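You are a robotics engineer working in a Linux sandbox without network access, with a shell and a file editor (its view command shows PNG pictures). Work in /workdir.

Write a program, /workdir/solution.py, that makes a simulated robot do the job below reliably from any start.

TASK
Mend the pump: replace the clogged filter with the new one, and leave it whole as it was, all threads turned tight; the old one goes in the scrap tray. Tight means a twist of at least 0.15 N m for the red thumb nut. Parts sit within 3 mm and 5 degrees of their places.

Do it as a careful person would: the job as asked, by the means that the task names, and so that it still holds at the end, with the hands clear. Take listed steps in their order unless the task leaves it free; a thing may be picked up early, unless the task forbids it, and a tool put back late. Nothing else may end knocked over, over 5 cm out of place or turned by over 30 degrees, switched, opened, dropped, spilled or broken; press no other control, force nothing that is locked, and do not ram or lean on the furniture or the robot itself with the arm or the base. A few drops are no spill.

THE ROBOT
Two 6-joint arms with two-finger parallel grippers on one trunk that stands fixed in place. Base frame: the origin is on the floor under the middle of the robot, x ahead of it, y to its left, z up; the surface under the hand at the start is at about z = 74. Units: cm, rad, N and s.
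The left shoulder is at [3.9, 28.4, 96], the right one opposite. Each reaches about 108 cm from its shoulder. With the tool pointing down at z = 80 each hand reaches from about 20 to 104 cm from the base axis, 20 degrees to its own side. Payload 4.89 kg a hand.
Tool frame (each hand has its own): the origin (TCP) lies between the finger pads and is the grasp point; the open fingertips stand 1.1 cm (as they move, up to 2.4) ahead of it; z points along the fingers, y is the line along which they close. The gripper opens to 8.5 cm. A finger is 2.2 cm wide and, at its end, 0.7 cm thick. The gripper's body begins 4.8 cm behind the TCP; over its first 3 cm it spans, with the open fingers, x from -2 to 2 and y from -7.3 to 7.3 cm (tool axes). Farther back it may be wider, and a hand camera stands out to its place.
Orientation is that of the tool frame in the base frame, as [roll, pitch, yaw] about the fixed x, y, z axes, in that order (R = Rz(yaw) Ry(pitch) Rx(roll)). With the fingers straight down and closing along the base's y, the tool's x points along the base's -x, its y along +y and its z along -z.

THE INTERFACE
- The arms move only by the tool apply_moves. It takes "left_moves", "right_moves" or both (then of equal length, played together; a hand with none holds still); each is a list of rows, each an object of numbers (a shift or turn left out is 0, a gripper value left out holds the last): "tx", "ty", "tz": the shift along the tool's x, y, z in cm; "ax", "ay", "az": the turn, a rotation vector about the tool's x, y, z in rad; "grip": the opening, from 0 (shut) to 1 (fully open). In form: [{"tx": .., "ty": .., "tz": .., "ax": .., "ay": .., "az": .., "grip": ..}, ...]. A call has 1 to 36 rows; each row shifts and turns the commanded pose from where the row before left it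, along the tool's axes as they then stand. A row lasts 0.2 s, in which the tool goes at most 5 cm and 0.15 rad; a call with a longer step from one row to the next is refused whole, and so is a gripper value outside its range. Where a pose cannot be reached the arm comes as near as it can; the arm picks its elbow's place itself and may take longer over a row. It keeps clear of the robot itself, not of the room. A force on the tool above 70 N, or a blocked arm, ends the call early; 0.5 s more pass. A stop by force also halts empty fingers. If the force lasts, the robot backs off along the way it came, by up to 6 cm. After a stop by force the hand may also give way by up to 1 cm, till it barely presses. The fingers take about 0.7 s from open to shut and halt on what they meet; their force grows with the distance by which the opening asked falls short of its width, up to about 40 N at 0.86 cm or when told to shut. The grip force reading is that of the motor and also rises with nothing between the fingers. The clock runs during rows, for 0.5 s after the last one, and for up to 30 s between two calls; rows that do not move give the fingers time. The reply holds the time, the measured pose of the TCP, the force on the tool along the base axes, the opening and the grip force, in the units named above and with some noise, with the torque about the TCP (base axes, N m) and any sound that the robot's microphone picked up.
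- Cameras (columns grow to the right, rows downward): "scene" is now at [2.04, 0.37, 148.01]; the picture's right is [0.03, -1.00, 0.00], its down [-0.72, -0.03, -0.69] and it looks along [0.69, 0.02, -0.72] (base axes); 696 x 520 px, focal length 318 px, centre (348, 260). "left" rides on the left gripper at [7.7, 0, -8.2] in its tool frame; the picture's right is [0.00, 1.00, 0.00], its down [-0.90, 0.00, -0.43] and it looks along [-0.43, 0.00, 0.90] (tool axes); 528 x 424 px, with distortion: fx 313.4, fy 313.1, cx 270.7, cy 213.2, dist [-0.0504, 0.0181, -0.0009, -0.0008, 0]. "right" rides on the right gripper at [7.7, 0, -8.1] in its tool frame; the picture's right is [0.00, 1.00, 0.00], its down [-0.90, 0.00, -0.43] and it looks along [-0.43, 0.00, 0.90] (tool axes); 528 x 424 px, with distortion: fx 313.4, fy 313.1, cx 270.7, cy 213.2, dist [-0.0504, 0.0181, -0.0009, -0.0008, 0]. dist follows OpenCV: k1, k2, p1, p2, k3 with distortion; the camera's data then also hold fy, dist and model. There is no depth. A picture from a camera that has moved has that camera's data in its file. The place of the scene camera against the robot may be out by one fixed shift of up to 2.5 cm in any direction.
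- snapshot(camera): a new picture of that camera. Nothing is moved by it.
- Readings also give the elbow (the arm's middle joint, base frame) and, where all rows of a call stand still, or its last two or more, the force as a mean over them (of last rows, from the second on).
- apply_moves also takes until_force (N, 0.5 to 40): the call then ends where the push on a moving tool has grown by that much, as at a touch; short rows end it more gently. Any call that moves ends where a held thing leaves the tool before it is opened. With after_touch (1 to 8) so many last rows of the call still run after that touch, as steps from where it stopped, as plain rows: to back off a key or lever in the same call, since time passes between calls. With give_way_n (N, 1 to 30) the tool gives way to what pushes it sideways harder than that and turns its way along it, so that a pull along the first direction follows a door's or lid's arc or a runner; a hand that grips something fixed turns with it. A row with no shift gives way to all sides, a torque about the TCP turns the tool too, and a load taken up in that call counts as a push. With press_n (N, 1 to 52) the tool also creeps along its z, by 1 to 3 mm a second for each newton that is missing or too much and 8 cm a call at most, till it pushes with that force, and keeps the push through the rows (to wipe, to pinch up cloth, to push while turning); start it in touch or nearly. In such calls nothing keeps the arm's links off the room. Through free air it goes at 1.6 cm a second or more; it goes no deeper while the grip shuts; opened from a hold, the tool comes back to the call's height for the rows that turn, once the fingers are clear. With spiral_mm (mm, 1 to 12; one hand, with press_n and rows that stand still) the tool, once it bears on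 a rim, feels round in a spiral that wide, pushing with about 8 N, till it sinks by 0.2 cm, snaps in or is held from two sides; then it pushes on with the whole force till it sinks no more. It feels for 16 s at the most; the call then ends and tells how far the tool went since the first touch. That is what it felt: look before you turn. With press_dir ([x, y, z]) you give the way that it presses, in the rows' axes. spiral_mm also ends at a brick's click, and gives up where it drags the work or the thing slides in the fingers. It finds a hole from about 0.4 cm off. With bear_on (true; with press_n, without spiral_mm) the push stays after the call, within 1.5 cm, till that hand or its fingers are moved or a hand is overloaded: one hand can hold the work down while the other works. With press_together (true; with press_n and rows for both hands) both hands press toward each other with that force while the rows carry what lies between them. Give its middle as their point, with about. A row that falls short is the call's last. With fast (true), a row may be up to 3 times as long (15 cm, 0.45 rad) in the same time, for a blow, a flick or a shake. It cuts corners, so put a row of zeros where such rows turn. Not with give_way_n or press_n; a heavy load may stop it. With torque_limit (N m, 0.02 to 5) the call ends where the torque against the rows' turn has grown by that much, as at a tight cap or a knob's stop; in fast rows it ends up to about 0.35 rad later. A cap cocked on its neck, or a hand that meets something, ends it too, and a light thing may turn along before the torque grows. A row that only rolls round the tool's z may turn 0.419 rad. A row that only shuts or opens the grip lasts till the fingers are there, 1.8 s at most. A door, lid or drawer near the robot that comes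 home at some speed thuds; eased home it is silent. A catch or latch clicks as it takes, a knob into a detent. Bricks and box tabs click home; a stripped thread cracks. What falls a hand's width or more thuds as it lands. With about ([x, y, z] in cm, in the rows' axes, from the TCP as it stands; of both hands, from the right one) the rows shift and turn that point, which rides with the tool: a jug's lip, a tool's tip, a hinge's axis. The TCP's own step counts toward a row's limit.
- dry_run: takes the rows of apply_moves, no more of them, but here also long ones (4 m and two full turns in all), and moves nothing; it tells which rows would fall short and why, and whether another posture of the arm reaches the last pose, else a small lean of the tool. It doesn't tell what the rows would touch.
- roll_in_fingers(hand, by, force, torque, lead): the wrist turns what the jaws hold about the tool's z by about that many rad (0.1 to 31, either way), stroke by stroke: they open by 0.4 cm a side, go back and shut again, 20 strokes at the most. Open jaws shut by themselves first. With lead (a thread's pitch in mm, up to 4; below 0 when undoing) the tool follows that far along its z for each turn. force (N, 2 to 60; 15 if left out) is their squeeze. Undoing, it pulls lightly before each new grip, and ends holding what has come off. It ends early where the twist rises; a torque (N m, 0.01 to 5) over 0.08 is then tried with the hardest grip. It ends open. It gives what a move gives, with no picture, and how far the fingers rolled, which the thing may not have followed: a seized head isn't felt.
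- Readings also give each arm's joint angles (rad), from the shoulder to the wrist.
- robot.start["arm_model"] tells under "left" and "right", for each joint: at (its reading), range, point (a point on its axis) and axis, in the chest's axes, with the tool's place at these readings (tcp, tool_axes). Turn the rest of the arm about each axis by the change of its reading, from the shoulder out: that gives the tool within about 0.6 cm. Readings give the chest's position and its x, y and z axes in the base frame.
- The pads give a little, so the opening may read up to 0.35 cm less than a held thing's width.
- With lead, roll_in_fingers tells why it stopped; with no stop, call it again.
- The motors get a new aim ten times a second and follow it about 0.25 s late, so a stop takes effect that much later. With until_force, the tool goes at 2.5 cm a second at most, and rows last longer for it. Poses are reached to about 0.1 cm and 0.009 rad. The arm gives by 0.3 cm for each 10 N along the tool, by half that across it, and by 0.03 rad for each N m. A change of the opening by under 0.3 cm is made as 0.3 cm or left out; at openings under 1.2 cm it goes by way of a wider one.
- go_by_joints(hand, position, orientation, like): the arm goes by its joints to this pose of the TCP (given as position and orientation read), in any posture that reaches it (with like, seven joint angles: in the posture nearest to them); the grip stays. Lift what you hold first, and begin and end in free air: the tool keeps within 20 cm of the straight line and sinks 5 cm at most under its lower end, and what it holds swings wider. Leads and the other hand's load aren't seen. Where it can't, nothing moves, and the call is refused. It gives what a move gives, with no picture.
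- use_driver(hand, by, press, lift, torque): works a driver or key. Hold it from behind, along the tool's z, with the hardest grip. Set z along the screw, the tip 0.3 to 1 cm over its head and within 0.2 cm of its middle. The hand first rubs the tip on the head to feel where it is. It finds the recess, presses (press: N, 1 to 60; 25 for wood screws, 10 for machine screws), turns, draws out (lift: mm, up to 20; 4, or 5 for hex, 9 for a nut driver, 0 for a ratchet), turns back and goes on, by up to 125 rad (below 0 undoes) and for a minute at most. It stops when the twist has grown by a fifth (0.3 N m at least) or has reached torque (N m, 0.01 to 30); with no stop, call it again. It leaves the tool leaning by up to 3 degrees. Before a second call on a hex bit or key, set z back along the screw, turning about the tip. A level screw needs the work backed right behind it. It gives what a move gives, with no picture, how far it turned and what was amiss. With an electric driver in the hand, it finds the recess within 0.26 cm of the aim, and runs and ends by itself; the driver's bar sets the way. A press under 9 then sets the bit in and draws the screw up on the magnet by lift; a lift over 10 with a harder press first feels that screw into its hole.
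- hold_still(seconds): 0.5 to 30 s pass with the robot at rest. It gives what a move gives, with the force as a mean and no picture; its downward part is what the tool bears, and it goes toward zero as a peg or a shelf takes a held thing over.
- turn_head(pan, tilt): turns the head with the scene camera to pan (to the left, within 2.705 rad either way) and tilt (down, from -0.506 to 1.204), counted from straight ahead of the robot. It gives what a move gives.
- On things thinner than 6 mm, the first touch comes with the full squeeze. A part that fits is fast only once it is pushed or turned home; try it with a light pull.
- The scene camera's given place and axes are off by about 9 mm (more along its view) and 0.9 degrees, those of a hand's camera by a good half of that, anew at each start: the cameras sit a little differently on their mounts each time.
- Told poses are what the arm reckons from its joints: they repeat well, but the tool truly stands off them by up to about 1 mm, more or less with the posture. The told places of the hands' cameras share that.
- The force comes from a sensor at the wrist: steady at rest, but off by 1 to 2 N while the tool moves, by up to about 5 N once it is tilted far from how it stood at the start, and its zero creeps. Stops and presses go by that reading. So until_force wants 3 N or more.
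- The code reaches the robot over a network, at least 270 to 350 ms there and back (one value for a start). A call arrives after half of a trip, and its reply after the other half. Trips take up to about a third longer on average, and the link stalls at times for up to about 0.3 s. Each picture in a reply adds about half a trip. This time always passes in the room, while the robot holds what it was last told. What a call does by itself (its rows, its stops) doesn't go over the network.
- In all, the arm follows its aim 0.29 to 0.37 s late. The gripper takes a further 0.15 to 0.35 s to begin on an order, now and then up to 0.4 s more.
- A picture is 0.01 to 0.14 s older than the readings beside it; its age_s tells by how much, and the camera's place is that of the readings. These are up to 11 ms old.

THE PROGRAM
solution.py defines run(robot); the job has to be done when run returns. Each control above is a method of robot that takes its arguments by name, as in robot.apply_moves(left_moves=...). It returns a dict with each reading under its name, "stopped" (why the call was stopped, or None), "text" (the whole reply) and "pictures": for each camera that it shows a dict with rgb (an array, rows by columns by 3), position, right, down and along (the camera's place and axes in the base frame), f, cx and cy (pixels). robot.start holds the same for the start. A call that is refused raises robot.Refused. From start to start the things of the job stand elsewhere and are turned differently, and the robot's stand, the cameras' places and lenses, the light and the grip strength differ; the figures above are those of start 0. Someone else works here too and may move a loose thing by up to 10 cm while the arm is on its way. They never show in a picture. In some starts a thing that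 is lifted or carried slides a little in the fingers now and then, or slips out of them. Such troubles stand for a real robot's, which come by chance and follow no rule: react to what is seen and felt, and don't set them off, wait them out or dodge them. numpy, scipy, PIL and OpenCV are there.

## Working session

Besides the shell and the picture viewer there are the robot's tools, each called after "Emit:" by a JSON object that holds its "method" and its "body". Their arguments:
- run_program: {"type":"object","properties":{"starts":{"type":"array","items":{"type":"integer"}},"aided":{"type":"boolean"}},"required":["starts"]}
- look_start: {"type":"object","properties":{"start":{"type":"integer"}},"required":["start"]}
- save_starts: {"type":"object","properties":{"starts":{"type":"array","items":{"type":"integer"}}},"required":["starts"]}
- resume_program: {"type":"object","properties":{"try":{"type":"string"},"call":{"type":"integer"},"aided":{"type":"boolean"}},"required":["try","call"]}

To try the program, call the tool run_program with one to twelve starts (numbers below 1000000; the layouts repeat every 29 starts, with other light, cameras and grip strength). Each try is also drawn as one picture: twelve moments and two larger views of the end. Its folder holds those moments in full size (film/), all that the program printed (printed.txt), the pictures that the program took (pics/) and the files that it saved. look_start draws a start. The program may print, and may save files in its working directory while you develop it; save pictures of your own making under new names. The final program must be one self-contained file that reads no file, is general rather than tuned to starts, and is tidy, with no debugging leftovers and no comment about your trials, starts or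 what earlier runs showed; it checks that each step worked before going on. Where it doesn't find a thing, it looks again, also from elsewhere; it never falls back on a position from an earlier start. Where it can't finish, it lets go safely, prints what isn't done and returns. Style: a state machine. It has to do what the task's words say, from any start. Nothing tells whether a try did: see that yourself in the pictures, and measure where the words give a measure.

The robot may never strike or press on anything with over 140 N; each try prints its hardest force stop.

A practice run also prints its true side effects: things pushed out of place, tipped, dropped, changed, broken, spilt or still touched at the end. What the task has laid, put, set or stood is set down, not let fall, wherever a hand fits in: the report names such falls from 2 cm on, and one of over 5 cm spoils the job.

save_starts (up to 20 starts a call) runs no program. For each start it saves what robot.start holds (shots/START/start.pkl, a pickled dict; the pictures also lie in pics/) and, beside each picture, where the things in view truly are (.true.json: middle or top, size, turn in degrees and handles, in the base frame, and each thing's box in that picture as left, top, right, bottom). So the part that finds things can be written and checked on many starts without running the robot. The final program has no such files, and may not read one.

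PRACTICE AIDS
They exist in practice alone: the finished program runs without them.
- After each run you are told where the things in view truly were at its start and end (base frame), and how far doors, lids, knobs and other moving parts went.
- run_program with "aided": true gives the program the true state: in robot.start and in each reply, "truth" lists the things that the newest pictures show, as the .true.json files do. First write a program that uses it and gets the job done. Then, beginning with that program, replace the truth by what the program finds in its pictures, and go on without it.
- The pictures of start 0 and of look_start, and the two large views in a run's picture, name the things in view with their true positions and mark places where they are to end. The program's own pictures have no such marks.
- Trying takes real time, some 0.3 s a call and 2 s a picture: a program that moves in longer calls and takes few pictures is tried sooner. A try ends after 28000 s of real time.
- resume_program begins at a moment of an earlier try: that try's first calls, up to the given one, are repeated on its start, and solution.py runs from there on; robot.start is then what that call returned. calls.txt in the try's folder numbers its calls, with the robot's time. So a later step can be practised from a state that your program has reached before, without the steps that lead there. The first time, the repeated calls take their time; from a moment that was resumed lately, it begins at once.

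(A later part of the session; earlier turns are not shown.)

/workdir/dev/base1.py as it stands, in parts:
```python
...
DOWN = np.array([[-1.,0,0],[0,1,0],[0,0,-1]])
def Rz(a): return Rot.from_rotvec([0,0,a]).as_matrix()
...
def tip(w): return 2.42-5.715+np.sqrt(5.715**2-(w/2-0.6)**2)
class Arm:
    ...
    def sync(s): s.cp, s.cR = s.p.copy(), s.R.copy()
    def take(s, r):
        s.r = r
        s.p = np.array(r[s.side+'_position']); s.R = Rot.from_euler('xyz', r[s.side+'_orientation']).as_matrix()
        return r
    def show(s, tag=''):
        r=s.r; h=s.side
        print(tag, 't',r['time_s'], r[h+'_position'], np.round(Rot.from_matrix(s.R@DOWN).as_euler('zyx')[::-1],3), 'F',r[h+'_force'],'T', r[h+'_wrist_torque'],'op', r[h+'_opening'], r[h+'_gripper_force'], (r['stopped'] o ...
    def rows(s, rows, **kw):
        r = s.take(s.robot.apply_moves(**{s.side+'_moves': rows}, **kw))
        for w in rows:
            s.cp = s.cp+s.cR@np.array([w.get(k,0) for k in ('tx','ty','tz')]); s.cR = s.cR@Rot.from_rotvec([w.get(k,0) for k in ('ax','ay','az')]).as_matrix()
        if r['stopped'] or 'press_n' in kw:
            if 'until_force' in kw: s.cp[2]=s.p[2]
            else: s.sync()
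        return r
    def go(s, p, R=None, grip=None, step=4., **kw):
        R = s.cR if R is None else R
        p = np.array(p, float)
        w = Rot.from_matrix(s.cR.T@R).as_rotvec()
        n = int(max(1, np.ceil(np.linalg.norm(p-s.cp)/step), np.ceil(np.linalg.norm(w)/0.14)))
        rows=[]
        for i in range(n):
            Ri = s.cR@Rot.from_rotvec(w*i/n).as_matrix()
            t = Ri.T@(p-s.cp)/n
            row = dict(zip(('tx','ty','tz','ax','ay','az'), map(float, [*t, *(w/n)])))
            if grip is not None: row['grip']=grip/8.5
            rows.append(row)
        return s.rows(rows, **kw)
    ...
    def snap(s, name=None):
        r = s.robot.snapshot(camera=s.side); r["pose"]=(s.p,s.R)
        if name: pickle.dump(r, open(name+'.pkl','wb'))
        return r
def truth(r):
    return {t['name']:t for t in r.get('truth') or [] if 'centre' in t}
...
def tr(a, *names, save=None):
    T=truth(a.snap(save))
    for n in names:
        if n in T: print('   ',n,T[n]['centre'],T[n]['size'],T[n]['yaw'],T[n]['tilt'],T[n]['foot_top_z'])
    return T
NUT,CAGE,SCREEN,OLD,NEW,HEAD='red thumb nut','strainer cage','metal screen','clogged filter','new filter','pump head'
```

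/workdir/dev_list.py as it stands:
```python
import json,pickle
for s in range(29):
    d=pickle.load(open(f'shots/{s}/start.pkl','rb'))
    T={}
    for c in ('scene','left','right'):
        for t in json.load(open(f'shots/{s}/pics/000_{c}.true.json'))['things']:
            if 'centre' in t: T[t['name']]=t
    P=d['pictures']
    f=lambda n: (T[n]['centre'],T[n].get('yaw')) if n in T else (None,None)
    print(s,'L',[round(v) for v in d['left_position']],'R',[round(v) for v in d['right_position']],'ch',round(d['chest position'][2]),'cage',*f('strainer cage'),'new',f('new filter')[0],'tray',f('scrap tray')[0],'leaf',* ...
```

View /workdir/v/a.png

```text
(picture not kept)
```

View /workdir/runs/008_start0/film.png

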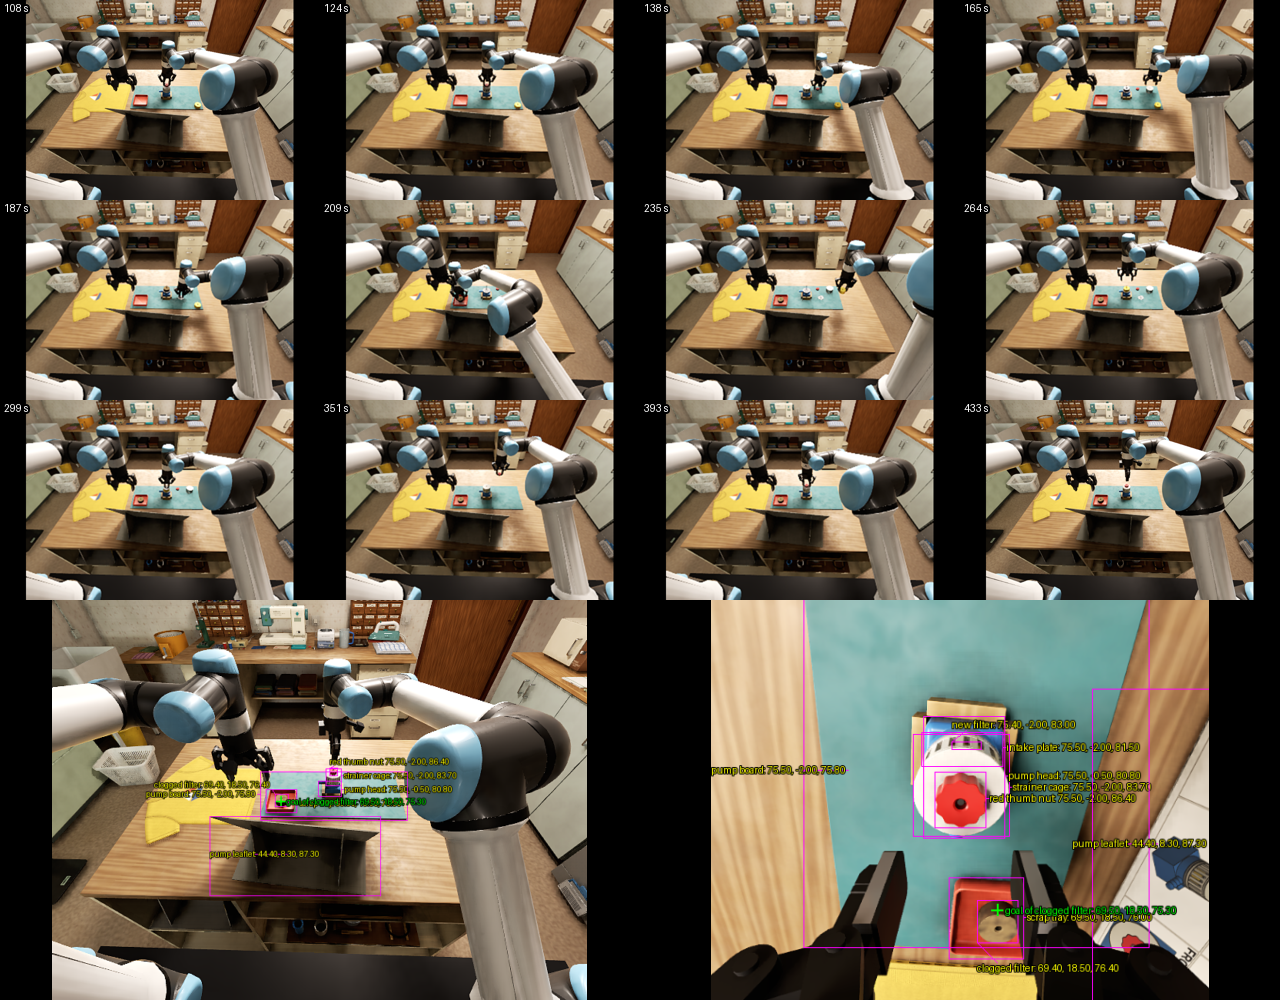

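Emit:
{"method": "save_starts", "body": {"starts": [29,50,79,108,46,56,47,35,57,44]}}

```text
shots/29: start.pkl, pics/000_scene.true.json, pics/000_right.true.json, pics/000_left.true.json
shots/50: start.pkl, pics/000_scene.true.json, pics/000_right.true.json, pics/000_left.true.json
shots/79: start.pkl, pics/000_scene.true.json, pics/000_right.true.json, pics/000_left.true.json
shots/108: start.pkl, pics/000_scene.true.json, pics/000_right.true.json, pics/000_left.true.json
shots/46: start.pkl, pics/000_scene.true.json, pics/000_right.true.json, pics/000_left.true.json
shots/56: start.pkl, pics/000_scene.true.json, pics/000_right.true.json, pics/000_left.true.json
shots/47: start.pkl, pics/000_scene.true.json, pics/000_right.true.json, pics/000_left.true.json
shots/35: start.pkl, pics/000_scene.true.json, pics/000_right.true.json, pics/000_left.true.json
shots/57: start.pkl, pics/000_scene.true.json, pics/000_right.true.json, pics/000_left.true.json
shots/44: start.pkl, pics/000_scene.true.json, pics/000_right.true.json, pics/000_left.true.json
```

```bash
cd /workdir; sed -i 's/for s in range(29):/import sys\nfor s in map(int,sys.argv[1:]):/' dev_list.py; mv dev_list.py dev/list.py; python3 dev/list.py 29 50 79 108 46 56 47 35 57 44
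```

```text
29 L [60, 27, 108] R [55, -25, 110] ch 96 cage [75.5, -2.0, 83.7] 90.0 new [65.0, -25.9, 76.0] tray [69.5, 18.5, 76.0] leaf [44.4, 8.3, 87.3] 85.0 ['yellow t-shirt']
50 L [55, 33, 107] R [65, -28, 107] ch 96 cage [70.6, 3.0, 83.7] 90.0 new [67.7, -4.5, 76.2] tray [64.6, 23.5, 76.0] leaf [50.3, 7.7, 89.0] 118.0 ['yellow t-shirt']
79 L [59, 28, 105] R [65, -28, 105] ch 96 cage [70.6, 3.0, 83.7] 90.0 new [67.7, -4.5, 76.2] tray [64.6, 23.5, 76.0] leaf [50.3, 7.7, 89.0] 118.0 ['yellow t-shirt']
108 L [64, 41, 111] R [65, -28, 107] ch 96 cage [70.6, 3.0, 83.7] 90.0 new [67.7, -4.5, 76.2] tray [64.6, 23.5, 76.0] leaf [50.3, 7.7, 89.0] 118.0 ['yellow t-shirt']
46 L [53, 17, 110] R [59, -31, 102] ch 96 cage [75.5, -7.0, 83.7] 90.0 new [66.3, -36.3, 75.7] tray [69.5, 13.5, 76.0] leaf [46.5, -9.8, 87.3] 102.0 ['metal screen']
56 L [54, 25, 104] R [66, -40, 110] ch 96 cage [75.5, -2.0, 83.7] 90.0 new [69.1, -32.2, 75.6] tray [69.5, 18.5, 76.0] leaf [46.9, -0.6, 87.3] 87.0 ['metal screen']
47 L [58, 18, 109] R [41, -24, 107] ch 96 cage [70.5, -7.0, 83.7] 90.0 new [61.6, -35.6, 75.9] tray [64.5, 13.5, 76.0] leaf [41.3, 0.2, 87.3] 80.0 []
35 L [53, 18, 108] R [51, -23, 108] ch 96 cage [79.5, 2.0, 83.7] -90.0 new [87.0, 17.8, 76.0] tray None leaf None None []
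57 L [70, 27, 101] R [62, -17, 109] ch 96 cage [74.5, 7.0, 83.7] -90.0 new [84.5, 10.2, 76.0] tray [80.5, -13.5, 76.0] leaf [100.7, 7.7, 87.3] -86.0 []
44 L [61, 34, 111] R [61, -28, 106] ch 96 cage [79.5, 2.0, 83.7] -90.0 new [84.8, 17.6, 76.0] tray [85.5, -18.5, 76.0] leaf None None ['metal screen', 'yellow t-shirt']
```

```bash
cd /workdir; python3 - <<'E'
import json,pickle,cv2,numpy as np
np.set_printoptions(precision=2,suppress=True)
def ray(c,u,v):
    K=np.array([[c['f'],0,c['cx']],[0,c.get('fy',c['f']),c['cy']],[0,0,1]])
    x,y=cv2.undistortPoints(np.array([[[u,v]]],float),K,np.array(c.get('dist',[0]*5),float))[0,0]
    return np.array(c['position']),np.array(c['right'])*x+np.array(c['down'])*y+np.array(c['along'])
def at(c,u,v,z):
    p,d=ray(c,u,v); return p+d*(z-p[2])/d[2]
c=json.load(open('shots/0/pics/000_scene.json'))
a=np.radians(85); R=np.array([[np.cos(a),np.sin(a)],[np.sin(a),-np.cos(a)]])
for u,v,z in [(205.8,281.2,100.5),(425.8,302.3,100.5),(234.2,363.1,74.2),(407.7,383.1,74.2)]:
    print(R@(at(c,u,v,z)[:2]-[44.4,8.3]))
c=json.load(open('shots/0/pics/000_right.json')); print('front bottom',R@(at(c,362,147,74.2)[:2]-[44.4,8.3]))
c=json.load(open('shots/0/pics/000_left.json')); print('front bottom',R@(at(c,326,170,74.2)[:2]-[44.4,8.3]))
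c=json.load(open('runs/004_start9/pics/002_left.json'))
print(at(c,770/1.8,5/1.8,74.2), at(c,19/1.8,565/1.8,100.5), at(c,738/1.8,567/1.8,100.5))
c=json.load(open('shots/21/pics/000_right.json')); print('21 corner',at(c,437,714-546,77.3))
ims=[cv2.resize(cv2.imread(f'shots/{s}/pics/000_right.png')[90:240,378:528],None,fx=3,fy=3,interpolation=cv2.INTER_CUBIC) for s in (21,50,79)]
cv2.imwrite('v/a.png',np.hstack(ims))
E
```

```text
[20.68 -5.32]
[-21.51  -5.22]
[20.44 -9.4 ]
[-21.72  -9.21]
front bottom [-20.9    9.75]
front bottom [21.07  9.92]
[96.55 17.09 74.2 ] [132.01 -43.07 100.5 ] [132.39  25.75 100.5 ]
21 corner [69.15 -7.3  77.3 ]
```

View /workdir/v/a.png

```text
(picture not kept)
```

```bash
cd /workdir
sed -i 's|np.ceil(np.linalg.norm(w)/0.14)|np.ceil(np.linalg.norm(w)/turn)|; s|step=4., \*\*kw|step=4., turn=0.14, **kw|' dev/base1.py; cat dev/base1.py > solution.py; cat >> solution.py <<'E'
def run(robot):
    t0=time.time()
    T=truth(robot.start); P=np.array(T[CAGE]['centre'][:2])
    side='right' if T[NEW]['centre'][1]<P[1] else 'left'
    pickle.dump(robot.start,open('start.pkl','wb'))
    a = Arm(robot,side)
    a.go([*a.cp[:2],108],DOWN)
    a.go([P[0]-3,P[1],105]); a.snap('v0')
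    try:
        a.go([*P,104],Rz(2.1)@DOWN,turn=0.41); a.show('mixed ok')
    except robot.Refused as e:
        print('refused',e); a.go([*P,104],Rz(2.1)@DOWN,turn=0.41,fast=True); a.show('fast')
    a.snap('v1')
    a.go([*P,104],DOWN,turn=0.41); a.go([*P,104],Rz(-2.1)@DOWN,turn=0.41); a.snap('v2')
    a.z(91); a.snap('v3')
    a.go([*P,91],DOWN,turn=0.41); a.snap('v4'); robot.hold_still(seconds=0.5); a.snap('v4b')
    a.go([*P,91],Rz(2.1)@DOWN,turn=0.41); a.snap('v5')
    a.z(88.6,grip=4.2); a.z(87,step=0.1,until_force=4); a.show('touch'); print('cage top',a.p[2]-tip(4.2))
    a.z(a.p[2]+0.65)
    a.rows([{'grip':0}]+[{}]*3); a.show('grip')
    if T[NEW]['centre'][0]>75 and side=='right':
        a.rows([{'az':-0.1}]*6+[{}]*3); a.show('loose')
        for i in range(22):
            a.rows([{'az':0.06}]+[{}]*3); a.show(f'tw {0.06*(i+1):.2f}')
        tr(a,NUT,CAGE,HEAD)
    elif side=='left':
        a.rows([{'az':-0.1}]*6+[{}]*3); a.show('loose')
        a.take(robot.roll_in_fingers(hand=side,by=3,lead=1.0,torque=0.25)); a.show('roll'); a.sync(); tr(a,NUT,CAGE,HEAD)
        a.rows([{'grip':0}]+[{}]*3); a.show('grip')
        for i in range(6):
            a.rows([{'az':0.02}]+[{}]*3); a.show(f'tw')
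    print('real',time.time()-t0, time.time())
E
```

```text
(no output)
```

Emit:
{"method": "run_program", "body": {"starts": [20,16,21,28], "aided": true}}

```text
start 20: the program ran to its end; ended at 72 s after 45 calls; force stops 0; side effects: bp nut is still touched; picture: runs/010_start20/film.png
truly, at the start (base frame, cm): intake plate middle [75.5, 3.0, 81.5], turned 90.0 degrees; new filter middle [75.9, -4.8, 76.0], turned 157.0 degrees; metal screen middle [75.5, 3.0, 84.7], turned 90.0 degrees; strainer cage middle [75.5, 3.0, 83.7], turned 90.0 degrees; red thumb nut middle [75.5, 3.0, 86.3], turned 90.0 degrees; clogged filter middle [75.5, 3.0, 83.0], turned 90.0 degrees; scrap tray top [69.5, 23.5, 75.3], turned 90.0 degrees; pump leaflet middle [48.0, 8.7, 87.3], turned 92.0 degrees; scrap tray middle [69.5, 23.5, 76.0], turned 90.0 degrees; pump head middle [75.5, 4.4, 80.8], turned 90.0 degrees; pump board middle [75.5, 3.0, 75.8], turned 90.0 degrees
truly, at the end (base frame, cm): intake plate middle [75.5, 3.0, 81.5], turned 89.0 degrees; new filter middle [75.9, -4.8, 76.0], turned 157.0 degrees; metal screen middle [75.5, 3.0, 84.7], turned 87.0 degrees; strainer cage middle [75.5, 2.9, 83.7], turned 85.0 degrees; red thumb nut middle [75.5, 3.0, 86.3], turned 80.0 degrees; clogged filter middle [75.5, 3.0, 83.0], turned 87.0 degrees; scrap tray top [69.5, 23.5, 75.3], turned 90.0 degrees; pump head middle [75.6, 4.5, 80.8], turned 88.0 degrees; pump board middle [75.5, 3.0, 75.8], turned 90.0 degrees; scrap tray middle [69.5, 23.5, 76.0], turned 90.0 degrees; pump leaflet middle [48.0, 8.7, 87.3], turned 92.0 degrees; folded green t-shirt middle [44.1, -7.5, 59.6], turned -179.0 degrees; folded blue t-shirt middle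 [44.4, -7.3, 57.5], turned 179.0 degrees
0.003 -0.002  2.526] F [0.6, -0.7, -0.9] T [0.04, 0.06, 0.02] op 2.92 36.2  
tw 0.24 t 39.4 [75.51, 3.04, 88.44] [ 0.006 -0.002  2.465] F [-0.6, 0.7, -0.1] T [0.08, -0.01, 0.04] op 2.96 36.3  
tw 0.30 t 41.1 [75.5, 3.03, 88.42] [ 0.001 -0.004  2.402] F [0.0, -0.5, 0.5] T [0.03, 0.03, -0.01] op 2.96 36.0  
tw 0.36 t 42.8 [75.48, 3.03, 88.4] [ 0.001 -0.004  2.341] F [0.0, 0.2, 0.2] T [-0.06, -0.01, 0.06] op 2.92 36.0  
tw 0.42 t 45.3 [75.48, 3.03, 88.37] [ 0.    -0.     2.278] F [-0.6, -0.7, 0.1] T [0.05, -0.03, 0.0] op 2.92 35.4  
tw 0.48 t 47.1 [75.5, 3.05, 88.45] [ 0.    -0.     2.221] F [0.6, -0.7, -1.5] T [0.1, 0.14, 0.04] op 2.92 36.0  
tw 0.54 t 48.8 [75.5, 3.06, 88.45] [-0.     0.     2.161] F [-0.2, -0.5, -1.5] T [0.06, -0.01, 0.09] op 2.92 36.0  
tw 0.60 t 50.5 [75.49, 3.05, 88.43] [-0.001  0.001  2.105] F [-0.6, -0.6, -1.1] T [0.08, -0.11, 0.1] op 2.92 35.5  
tw 0.66 t 52.2 [75.5, 3.06, 88.42] [-0.001  0.002  2.042] F [-0.1, -0.4, -0.4] T [0.0, 0.05, 0.13] op 2.92 35.7  
tw 0.72 t 53.9 [75.49, 3.06, 88.41] [-0.001  0.003  1.983] F [-0.6, -0.5, -0.5] T [0.05, 0.0, 0.11] op 2.96 36.0  
tw 0.78 t 55.6 [75.5, 3.06, 88.41] [-0.001  0.003  1.926] F [0.3, -0.4, -0.1] T [0.01, 0.06, 0.14] op 2.96 35.9  
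tw 0.84 t 57.4 [75.5, 3.06, 88.41] [-0.001  0.003  1.866] F [-0.2, -0.1, -0.3] T [-0.01, 0.0, 0.23] op 2.96 35.6  
tw 0.90 t 59.0 [75.5, 3.06, 88.41] [-0.001  0.003  1.807] F [0.3, 0.0, -3.1] T [-0.01, 0.05, 0.25] op 2.96 36.5  
tw 0.96 t 60.7 [75.5, 3.06, 88.42] [-0.001  0.006  1.749] F [0.4, 0.2, -1.2] T [-0.08, 0.05, 0.15] op 3.0 35.8  
tw 1.02 t 62.4 [75.51, 3.06, 88.41] [-0.     0.004  1.685] F [-0.1, -0.5, -0.1] T [0.01, -0.08, 0.23] op 3.0 35.9  
tw 1.08 t 64.1 [75.51, 3.06, 88.41] [-0.     0.004  1.627] F [0.2, -0.1, -0.2] T [0.03, -0.09, 0.2] op 3.0 35.5  
tw 1.14 t 65.8 [75.51, 3.07, 88.42] [0.    0.004 1.566] F [-0.7, -0.6, 0.6] T [0.02, -0.05, 0.22] op 2.96 35.9  
tw 1.20 t 67.6 [75.51, 3.07, 88.43] [0.    0.004 1.507] F [0.1, 0.2, -0.5] T [-0.02, 0.0, 0.22] op 2.92 35.4  
tw 1.26 t 69.3 [75.52, 3.03, 88.44] [0.    0.004 1.449] F [-0.9, -0.4, 0.1] T [0.02, -0.07, 0.3] op 2.92 36.0  
tw 1.32 t 71.1 [75.52, 3.04, 88.44] [0.001 0.004 1.391] F [-0.4, -0.3, 0.9] T [0.04, -0.02, 0.35] op 2.92 35.8  
    red thumb nut [75.5, 3.0, 86.3] [3.0, 2.9, 1.4] 80.0 0 [85.6, 87.0]
    strainer cage [75.5, 2.9, 83.7] [5.9, 5.8, 3.7] 85.0 0 [81.9, 85.6]
    pump head [75.6, 4.5, 80.8] [9.1, 6.2, 11.8] 88.0 0 [74.9, 86.7]
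real 490.8090534210205 1798710473.5477085

start 16: the program ran to its end; ended at 30 s after 21 calls; force stops 0; side effects: bp nut is still touched; picture: runs/010_start16/film.png
truly, at the start (base frame, cm): intake plate middle [75.5, -7.0, 81.5], turned 90.0 degrees; new filter middle [67.1, -17.7, 76.0], turned 85.0 degrees; metal screen middle [75.5, -7.0, 84.7], turned 90.0 degrees; strainer cage middle [75.5, -7.0, 83.7], turned 90.0 degrees; red thumb nut middle [75.5, -7.0, 86.3], turned 90.0 degrees; clogged filter middle [75.5, -7.0, 83.0], turned 90.0 degrees; scrap tray top [69.5, 13.5, 75.3], turned 90.0 degrees; scrap tray middle [69.5, 13.5, 76.0], turned 90.0 degrees; pump leaflet middle [45.5, -2.8, 87.3], turned 94.0 degrees; yellow t-shirt middle [75.0, 48.2, 74.2], its own corners (two of the hem, then the upper outer ends) [[58.3, 25.0, 74.2], [91.6, 25.0, 74.2], [100.2, 59.6, 74.3], [49.7, 59.6, 74.3]], the middle of its top edge [75.0, 68.4, 74.2], 100% lying open; pump head middle [75.5, -5.5, 80.8], turned 90.0 degrees
truly, at the end (base frame, cm): intake plate middle [75.5, -7.0, 81.5], turned 90.0 degrees; new filter middle [67.1, -17.7, 76.0], turned 85.0 degrees; metal screen middle [75.5, -7.0, 84.7], turned 90.0 degrees; strainer cage middle [75.5, -7.0, 83.7], turned 90.0 degrees; red thumb nut middle [75.5, -7.0, 86.3], turned 90.0 degrees; clogged filter middle [75.5, -7.0, 83.0], turned 90.0 degrees; scrap tray top [69.5, 13.5, 75.3], turned 90.0 degrees; pump head middle [75.5, -5.5, 80.8], turned 90.0 degrees; pump board middle [75.5, -7.0, 75.8], turned 90.0 degrees; scrap tray middle [69.5, 13.5, 76.0], turned 90.0 degrees; pump leaflet middle [45.5, -2.8, 87.3], turned 94.0 degrees; yellow t-shirt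 middle [75.0, 48.2, 74.2], its own corners (two of the hem, then the upper outer ends) [[58.3, 25.0, 74.2], [91.6, 25.0, 74.2], [100.2, 59.6, 74.3], [49.7, 59.6, 74.3]], the middle of its top edge [75.0, 68.4, 74.2], 100% lying open
refused row 1 steps farther than a row can; nothing moved
fast t 6.6 [75.53, -7.06, 103.92] [0.004 0.002 2.102] F [0.2, -0.3, 0.4] T [0.02, 0.03, 0.0] op 8.51 0.1  
touch t 26.4 [75.53, -7.02, 87.81] [ 0.003 -0.     2.097] F [0.3, -0.3, 1.3] T [0.02, 0.04, 0.03] op 4.25 0.0 stopped in row 12 (right hand): the force on the tool changed by as much as was asked; the commanded pose now  
cage top 85.59036265924948
grip t 29.9 [75.53, -7.03, 88.43] [ 0.004 -0.002  2.095] F [-0.5, -0.7, 0.0] T [0.09, 0.01, -0.01] op 2.97 25.1  
real 63.07781481742859 1798710045.7900953

start 21: the program ran to its end; ended at 35 s after 21 calls; force stops 0; side effects: bp nut is still touched; picture: runs/010_start21/film.png
truly, at the start (base frame, cm): intake plate middle [70.6, 3.0, 81.5], turned 90.0 degrees; new filter middle [67.7, -4.5, 76.2], turned 157.0 degrees; strainer cage middle [70.6, 3.0, 83.7], turned 90.0 degrees; red thumb nut middle [70.6, 3.0, 86.3], turned 90.0 degrees; clogged filter middle [70.6, 3.0, 83.0], turned 91.0 degrees; scrap tray top [64.6, 23.5, 75.3], turned 90.0 degrees; scrap tray middle [64.6, 23.5, 76.0], turned 90.0 degrees; pump leaflet middle [50.3, 7.7, 89.0], turned 118.0 degrees; yellow t-shirt middle [70.0, 58.1, 74.2], its own corners (two of the hem, then the upper outer ends) [[53.3, 35.0, 74.2], [86.6, 35.0, 74.2], [95.2, 69.6, 74.3], [44.8, 69.6, 74.3]], the middle of its top edge [70.0, 78.4, 74.2], 100% lying open; pump head middle [70.6, 4.5, 80.8], turned 90.0 degrees
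truly, at the end (base frame, cm): intake plate middle [70.6, 3.0, 81.5], turned 90.0 degrees; new filter middle [67.7, -4.5, 76.2], turned 158.0 degrees; strainer cage middle [70.6, 3.0, 83.7], turned 90.0 degrees; red thumb nut middle [70.6, 3.0, 86.3], turned 90.0 degrees; clogged filter middle [70.6, 3.0, 83.0], turned 91.0 degrees; scrap tray top [64.6, 23.5, 75.3], turned 90.0 degrees; pump head middle [70.6, 4.5, 80.8], turned 90.0 degrees; pump board middle [70.6, 3.0, 75.8], turned 90.0 degrees; pump leaflet middle [50.3, 7.7, 89.0], turned 118.0 degrees; scrap tray middle [64.6, 23.5, 76.0], turned 90.0 degrees; yellow t-shirt middle [70.0, 58.1, 74.2], its own corners (two of the hem, then the upper outer ends) [[53.3, 35.0, 74.2], [86.6, 35.0, 74.2], [95.2, 69.6, 74.3], [44.8, 69.6, 74.3]], the middle of its top edge [70.0, 78.4, 74.2], 100% lying open; folded blue t-shirt middle [39.4, -7.3, 57.5], turned 179.0 degrees
refused row 1 steps farther than a row can; nothing moved
fast t 8.8 [70.65, 2.91, 104.04] [-0.002  0.003  2.097] F [-0.7, -0.3, 0.7] T [0.03, -0.1, 0.01] op 8.51 0.0  
touch t 31.5 [70.62, 2.97, 87.83] [-0.     0.004  2.096] F [0.1, -0.1, 1.7] T [-0.02, 0.04, 0.0] op 4.14 0.1 stopped in row 14 (right hand): the force on the tool changed by as much as was asked; the commanded pose now  
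cage top 85.61036265924947
grip t 35.1 [70.63, 2.98, 88.46] [-0.001  0.006  2.095] F [1.0, 0.9, 0.8] T [-0.11, 0.08, -0.01] op 2.96 24.3  
real 73.61544489860535 1798710059.9388938

start 28: the program ran to its end; ended at 66 s after 31 calls; force stops 0; side effects: bp nut is still touched; picture: runs/010_start28/film.png
truly, at the start (base frame, cm): intake plate middle [74.5, 7.0, 81.5], turned -90.0 degrees; new filter middle [84.5, 10.2, 76.0], turned 128.0 degrees; strainer cage middle [74.5, 7.0, 83.7], turned -90.0 degrees; red thumb nut middle [74.5, 7.0, 86.3], turned -90.0 degrees; clogged filter middle [74.5, 7.0, 83.0], turned -90.0 degrees; scrap tray top [80.5, -13.5, 75.3], turned -90.0 degrees; pump head middle [74.5, 5.5, 80.8], turned -90.0 degrees; scrap tray middle [80.5, -13.5, 76.0], turned -90.0 degrees; pump board middle [74.5, 7.0, 75.8], turned -90.0 degrees
truly, at the end (base frame, cm): intake plate middle [74.6, 7.0, 81.5], turned -91.0 degrees; new filter middle [84.5, 10.2, 76.0], turned 128.0 degrees; strainer cage middle [74.5, 6.9, 83.8], turned -91.0 degrees; red thumb nut middle [74.6, 7.0, 86.3], turned -108.0 degrees; clogged filter middle [74.6, 7.0, 83.0], turned -91.0 degrees; scrap tray top [80.5, -13.5, 75.3], turned -90.0 degrees; pump head middle [74.5, 5.5, 80.8], turned -91.0 degrees; pump board middle [74.5, 7.0, 75.8], turned -90.0 degrees; scrap tray middle [80.5, -13.5, 76.0], turned -90.0 degrees; pump leaflet middle [100.7, 7.7, 87.3], turned -86.0 degrees
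refused row 1 steps farther than a row can; nothing moved
fast t 9.0 [74.5, 7.09, 103.99] [ 0.    -0.001  2.1  ] F [-0.2, 0.1, 0.0] T [-0.03, -0.04, 0.01] op 8.51 0.2  
touch t 31.0 [74.5, 7.05, 87.72] [0.002 0.003 2.102] F [-0.3, 0.4, 1.0] T [-0.06, -0.05, 0.02] op 4.25 0.1 stopped in row 14 (left hand): the force on the tool changed by as much as was asked; the commanded pose now l 
cage top 85.50036265924948
grip t 34.8 [74.49, 7.01, 88.34] [0.002 0.003 2.102] F [-1.0, -0.5, 0.1] T [0.0, -0.04, -0.03] op 2.95 43.6  
loose t 37.7 [74.49, 6.99, 88.34] [-0.     0.003  2.699] F [-1.6, -0.6, 0.0] T [-0.06, 0.02, 0.02] op 2.92 43.7  
roll t 51.9 [74.57, 7.16, 88.31] [-0.003  0.005  2.138] F [-0.3, -0.2, 0.2] T [0.01, -0.03, 0.0] op 4.36 0.1 the twist at the wrist rose to the torque asked for 
    red thumb nut [74.5, 7.0, 86.3] [3.0, 2.9, 1.4] -102.0 0 [85.6, 87.0]
    strainer cage [74.5, 6.9, 83.7] [5.9, 5.8, 3.7] -89.0 0 [81.9, 85.6]
    pump head [74.5, 5.5, 80.8] [9.1, 6.2, 11.8] -89.0 0 [74.9, 86.7]
grip t 54.9 [74.53, 7.13, 88.34] [-0.004  0.006  2.139] F [-1.4, 0.1, 0.8] T [-0.02, -0.05, -0.02] op 2.95 43.5  
tw t 56.7 [74.53, 7.16, 88.33] [-0.002  0.003  2.125] F [-0.7, 1.3, 0.0] T [0.04, -0.12, 0.13] op 2.95 44.1  
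tw t 58.6 [74.52, 7.16, 88.33] [-0.002  0.003  2.108] F [-2.2, 0.4, 0.5] T [-0.05, -0.07, 0.34] op 2.95 44.2  
tw t 60.5 [74.5, 7.14, 88.33] [-0.001  0.002  2.091] F [-1.3, -0.3, 0.3] T [-0.05, -0.14, 0.4] op 2.95 44.3  
tw t 62.4 [74.51, 7.14, 88.33] [0.001 0.001 2.074] F [-0.2, -0.4, 0.1] T [0.02, -0.26, 0.49] op 2.95 43.0  
tw t 64.3 [74.49, 7.14, 88.33] [ 0.003 -0.003  2.049] F [-1.9, -0.2, 0.1] T [0.03, -0.09, 0.33] op 2.95 43.8  
tw t 66.2 [74.51, 7.15, 88.33] [-0.003  0.001  2.035] F [-0.1, 0.1, -0.1] T [0.04, -0.24, 0.45] op 2.95 43.6  
real 326.0858664512634 1798710308.8209014
```

```bash
cd /workdir; cat runs/*_start20/printed.txt | sed 's/\[75[^]]*\]//' | cut -c1-150; tail -qn1 runs/009*/printed.txt runs/01*/printed.txt
```

```text
refused row 1 steps farther than a row can; nothing moved
fast t 6.4  [-0.     0.004  2.102] F [0.0, -0.6, 0.0] T [0.08, 0.0, 0.0] op 8.52 0.1  
touch t 26.7  [ 0.001 -0.001  2.1  ] F [-0.1, -0.7, 0.1] T [0.08, 0.0, 0.02] op 4.24 0.1 stopped in row 13 (right hand): the force on the tool changed
cage top 85.59036265924948
grip t 29.8  [ 0.002 -0.003  2.1  ] F [-0.3, -0.6, -0.3] T [0.01, 0.06, -0.01] op 2.96 35.5  
loose t 32.5  [0.004 0.    2.7  ] F [0.3, -0.8, -0.2] T [0.07, 0.04, -0.01] op 2.92 35.7  
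tw 0.06 t 34.2  [ 0.001 -0.001  2.64 ] F [0.0, -0.4, -0.1] T [-0.01, 0.0, -0.01] op 2.92 36.1  
tw 0.12 t 35.9  [ 0.003 -0.002  2.577] F [0.0, -1.0, -0.4] T [0.09, -0.02, -0.01] op 2.92 35.7  
tw 0.18 t 37.7  [ 0.003 -0.002  2.526] F [0.6, -0.7, -0.9] T [0.04, 0.06, 0.02] op 2.92 36.2  
tw 0.24 t 39.4  [ 0.006 -0.002  2.465] F [-0.6, 0.7, -0.1] T [0.08, -0.01, 0.04] op 2.96 36.3  
tw 0.30 t 41.1  [ 0.001 -0.004  2.402] F [0.0, -0.5, 0.5] T [0.03, 0.03, -0.01] op 2.96 36.0  
tw 0.36 t 42.8  [ 0.001 -0.004  2.341] F [0.0, 0.2, 0.2] T [-0.06, -0.01, 0.06] op 2.92 36.0  
tw 0.42 t 45.3  [ 0.    -0.     2.278] F [-0.6, -0.7, 0.1] T [0.05, -0.03, 0.0] op 2.92 35.4  
tw 0.48 t 47.1  [ 0.    -0.     2.221] F [0.6, -0.7, -1.5] T [0.1, 0.14, 0.04] op 2.92 36.0  
tw 0.54 t 48.8  [-0.     0.     2.161] F [-0.2, -0.5, -1.5] T [0.06, -0.01, 0.09] op 2.92 36.0  
tw 0.60 t 50.5  [-0.001  0.001  2.105] F [-0.6, -0.6, -1.1] T [0.08, -0.11, 0.1] op 2.92 35.5  
tw 0.66 t 52.2  [-0.001  0.002  2.042] F [-0.1, -0.4, -0.4] T [0.0, 0.05, 0.13] op 2.92 35.7  
tw 0.72 t 53.9  [-0.001  0.003  1.983] F [-0.6, -0.5, -0.5] T [0.05, 0.0, 0.11] op 2.96 36.0  
tw 0.78 t 55.6  [-0.001  0.003  1.926] F [0.3, -0.4, -0.1] T [0.01, 0.06, 0.14] op 2.96 35.9  
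tw 0.84 t 57.4  [-0.001  0.003  1.866] F [-0.2, -0.1, -0.3] T [-0.01, 0.0, 0.23] op 2.96 35.6  
tw 0.90 t 59.0  [-0.001  0.003  1.807] F [0.3, 0.0, -3.1] T [-0.01, 0.05, 0.25] op 2.96 36.5  
tw 0.96 t 60.7  [-0.001  0.006  1.749] F [0.4, 0.2, -1.2] T [-0.08, 0.05, 0.15] op 3.0 35.8  
tw 1.02 t 62.4  [-0.     0.004  1.685] F [-0.1, -0.5, -0.1] T [0.01, -0.08, 0.23] op 3.0 35.9  
tw 1.08 t 64.1  [-0.     0.004  1.627] F [0.2, -0.1, -0.2] T [0.03, -0.09, 0.2] op 3.0 35.5  
tw 1.14 t 65.8  [0.    0.004 1.566] F [-0.7, -0.6, 0.6] T [0.02, -0.05, 0.22] op 2.96 35.9  
tw 1.20 t 67.6  [0.    0.004 1.507] F [0.1, 0.2, -0.5] T [-0.02, 0.0, 0.22] op 2.92 35.4  
tw 1.26 t 69.3  [0.    0.004 1.449] F [-0.9, -0.4, 0.1] T [0.02, -0.07, 0.3] op 2.92 36.0  
tw 1.32 t 71.1  [0.001 0.004 1.391] F [-0.4, -0.3, 0.9] T [0.04, -0.02, 0.35] op 2.92 35.8  
    red thumb nut  [3.0, 2.9, 1.4] 80.0 0 [85.6, 87.0]
    strainer cage  [5.9, 5.8, 3.7] 85.0 0 [81.9, 85.6]
    pump head  [9.1, 6.2, 11.8] 88.0 0 [74.9, 86.7]
real 490.8090534210205 1798710473.5477085
real 63.07781481742859 1798710045.7900953
real 490.8090534210205 1798710473.5477085
real 73.61544489860535 1798710059.9388938
real 326.0858664512634 1798710308.8209014tail: cannot open 'runs/009*/printed.txt' for reading: No such file or directory
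```

```bash
cd /workdir
python3 - <<'E'
import pickle,cv2,numpy as np
rows=[]
for s in (16,20,21,28):
    rows.append(np.hstack([cv2.resize(pickle.load(open(f'runs/010_start{s}/v{i}.pkl','rb'))['pictures']['left' if s==28 else 'right']['rgb'][:,:,::-1],None,fx=.7,fy=.7,interpolation=cv2.INTER_AREA) for i in (0,1,2,3,4)]))
cv2.imwrite('v/a.png',np.vstack(rows))
E
```

```text
(no output)
```

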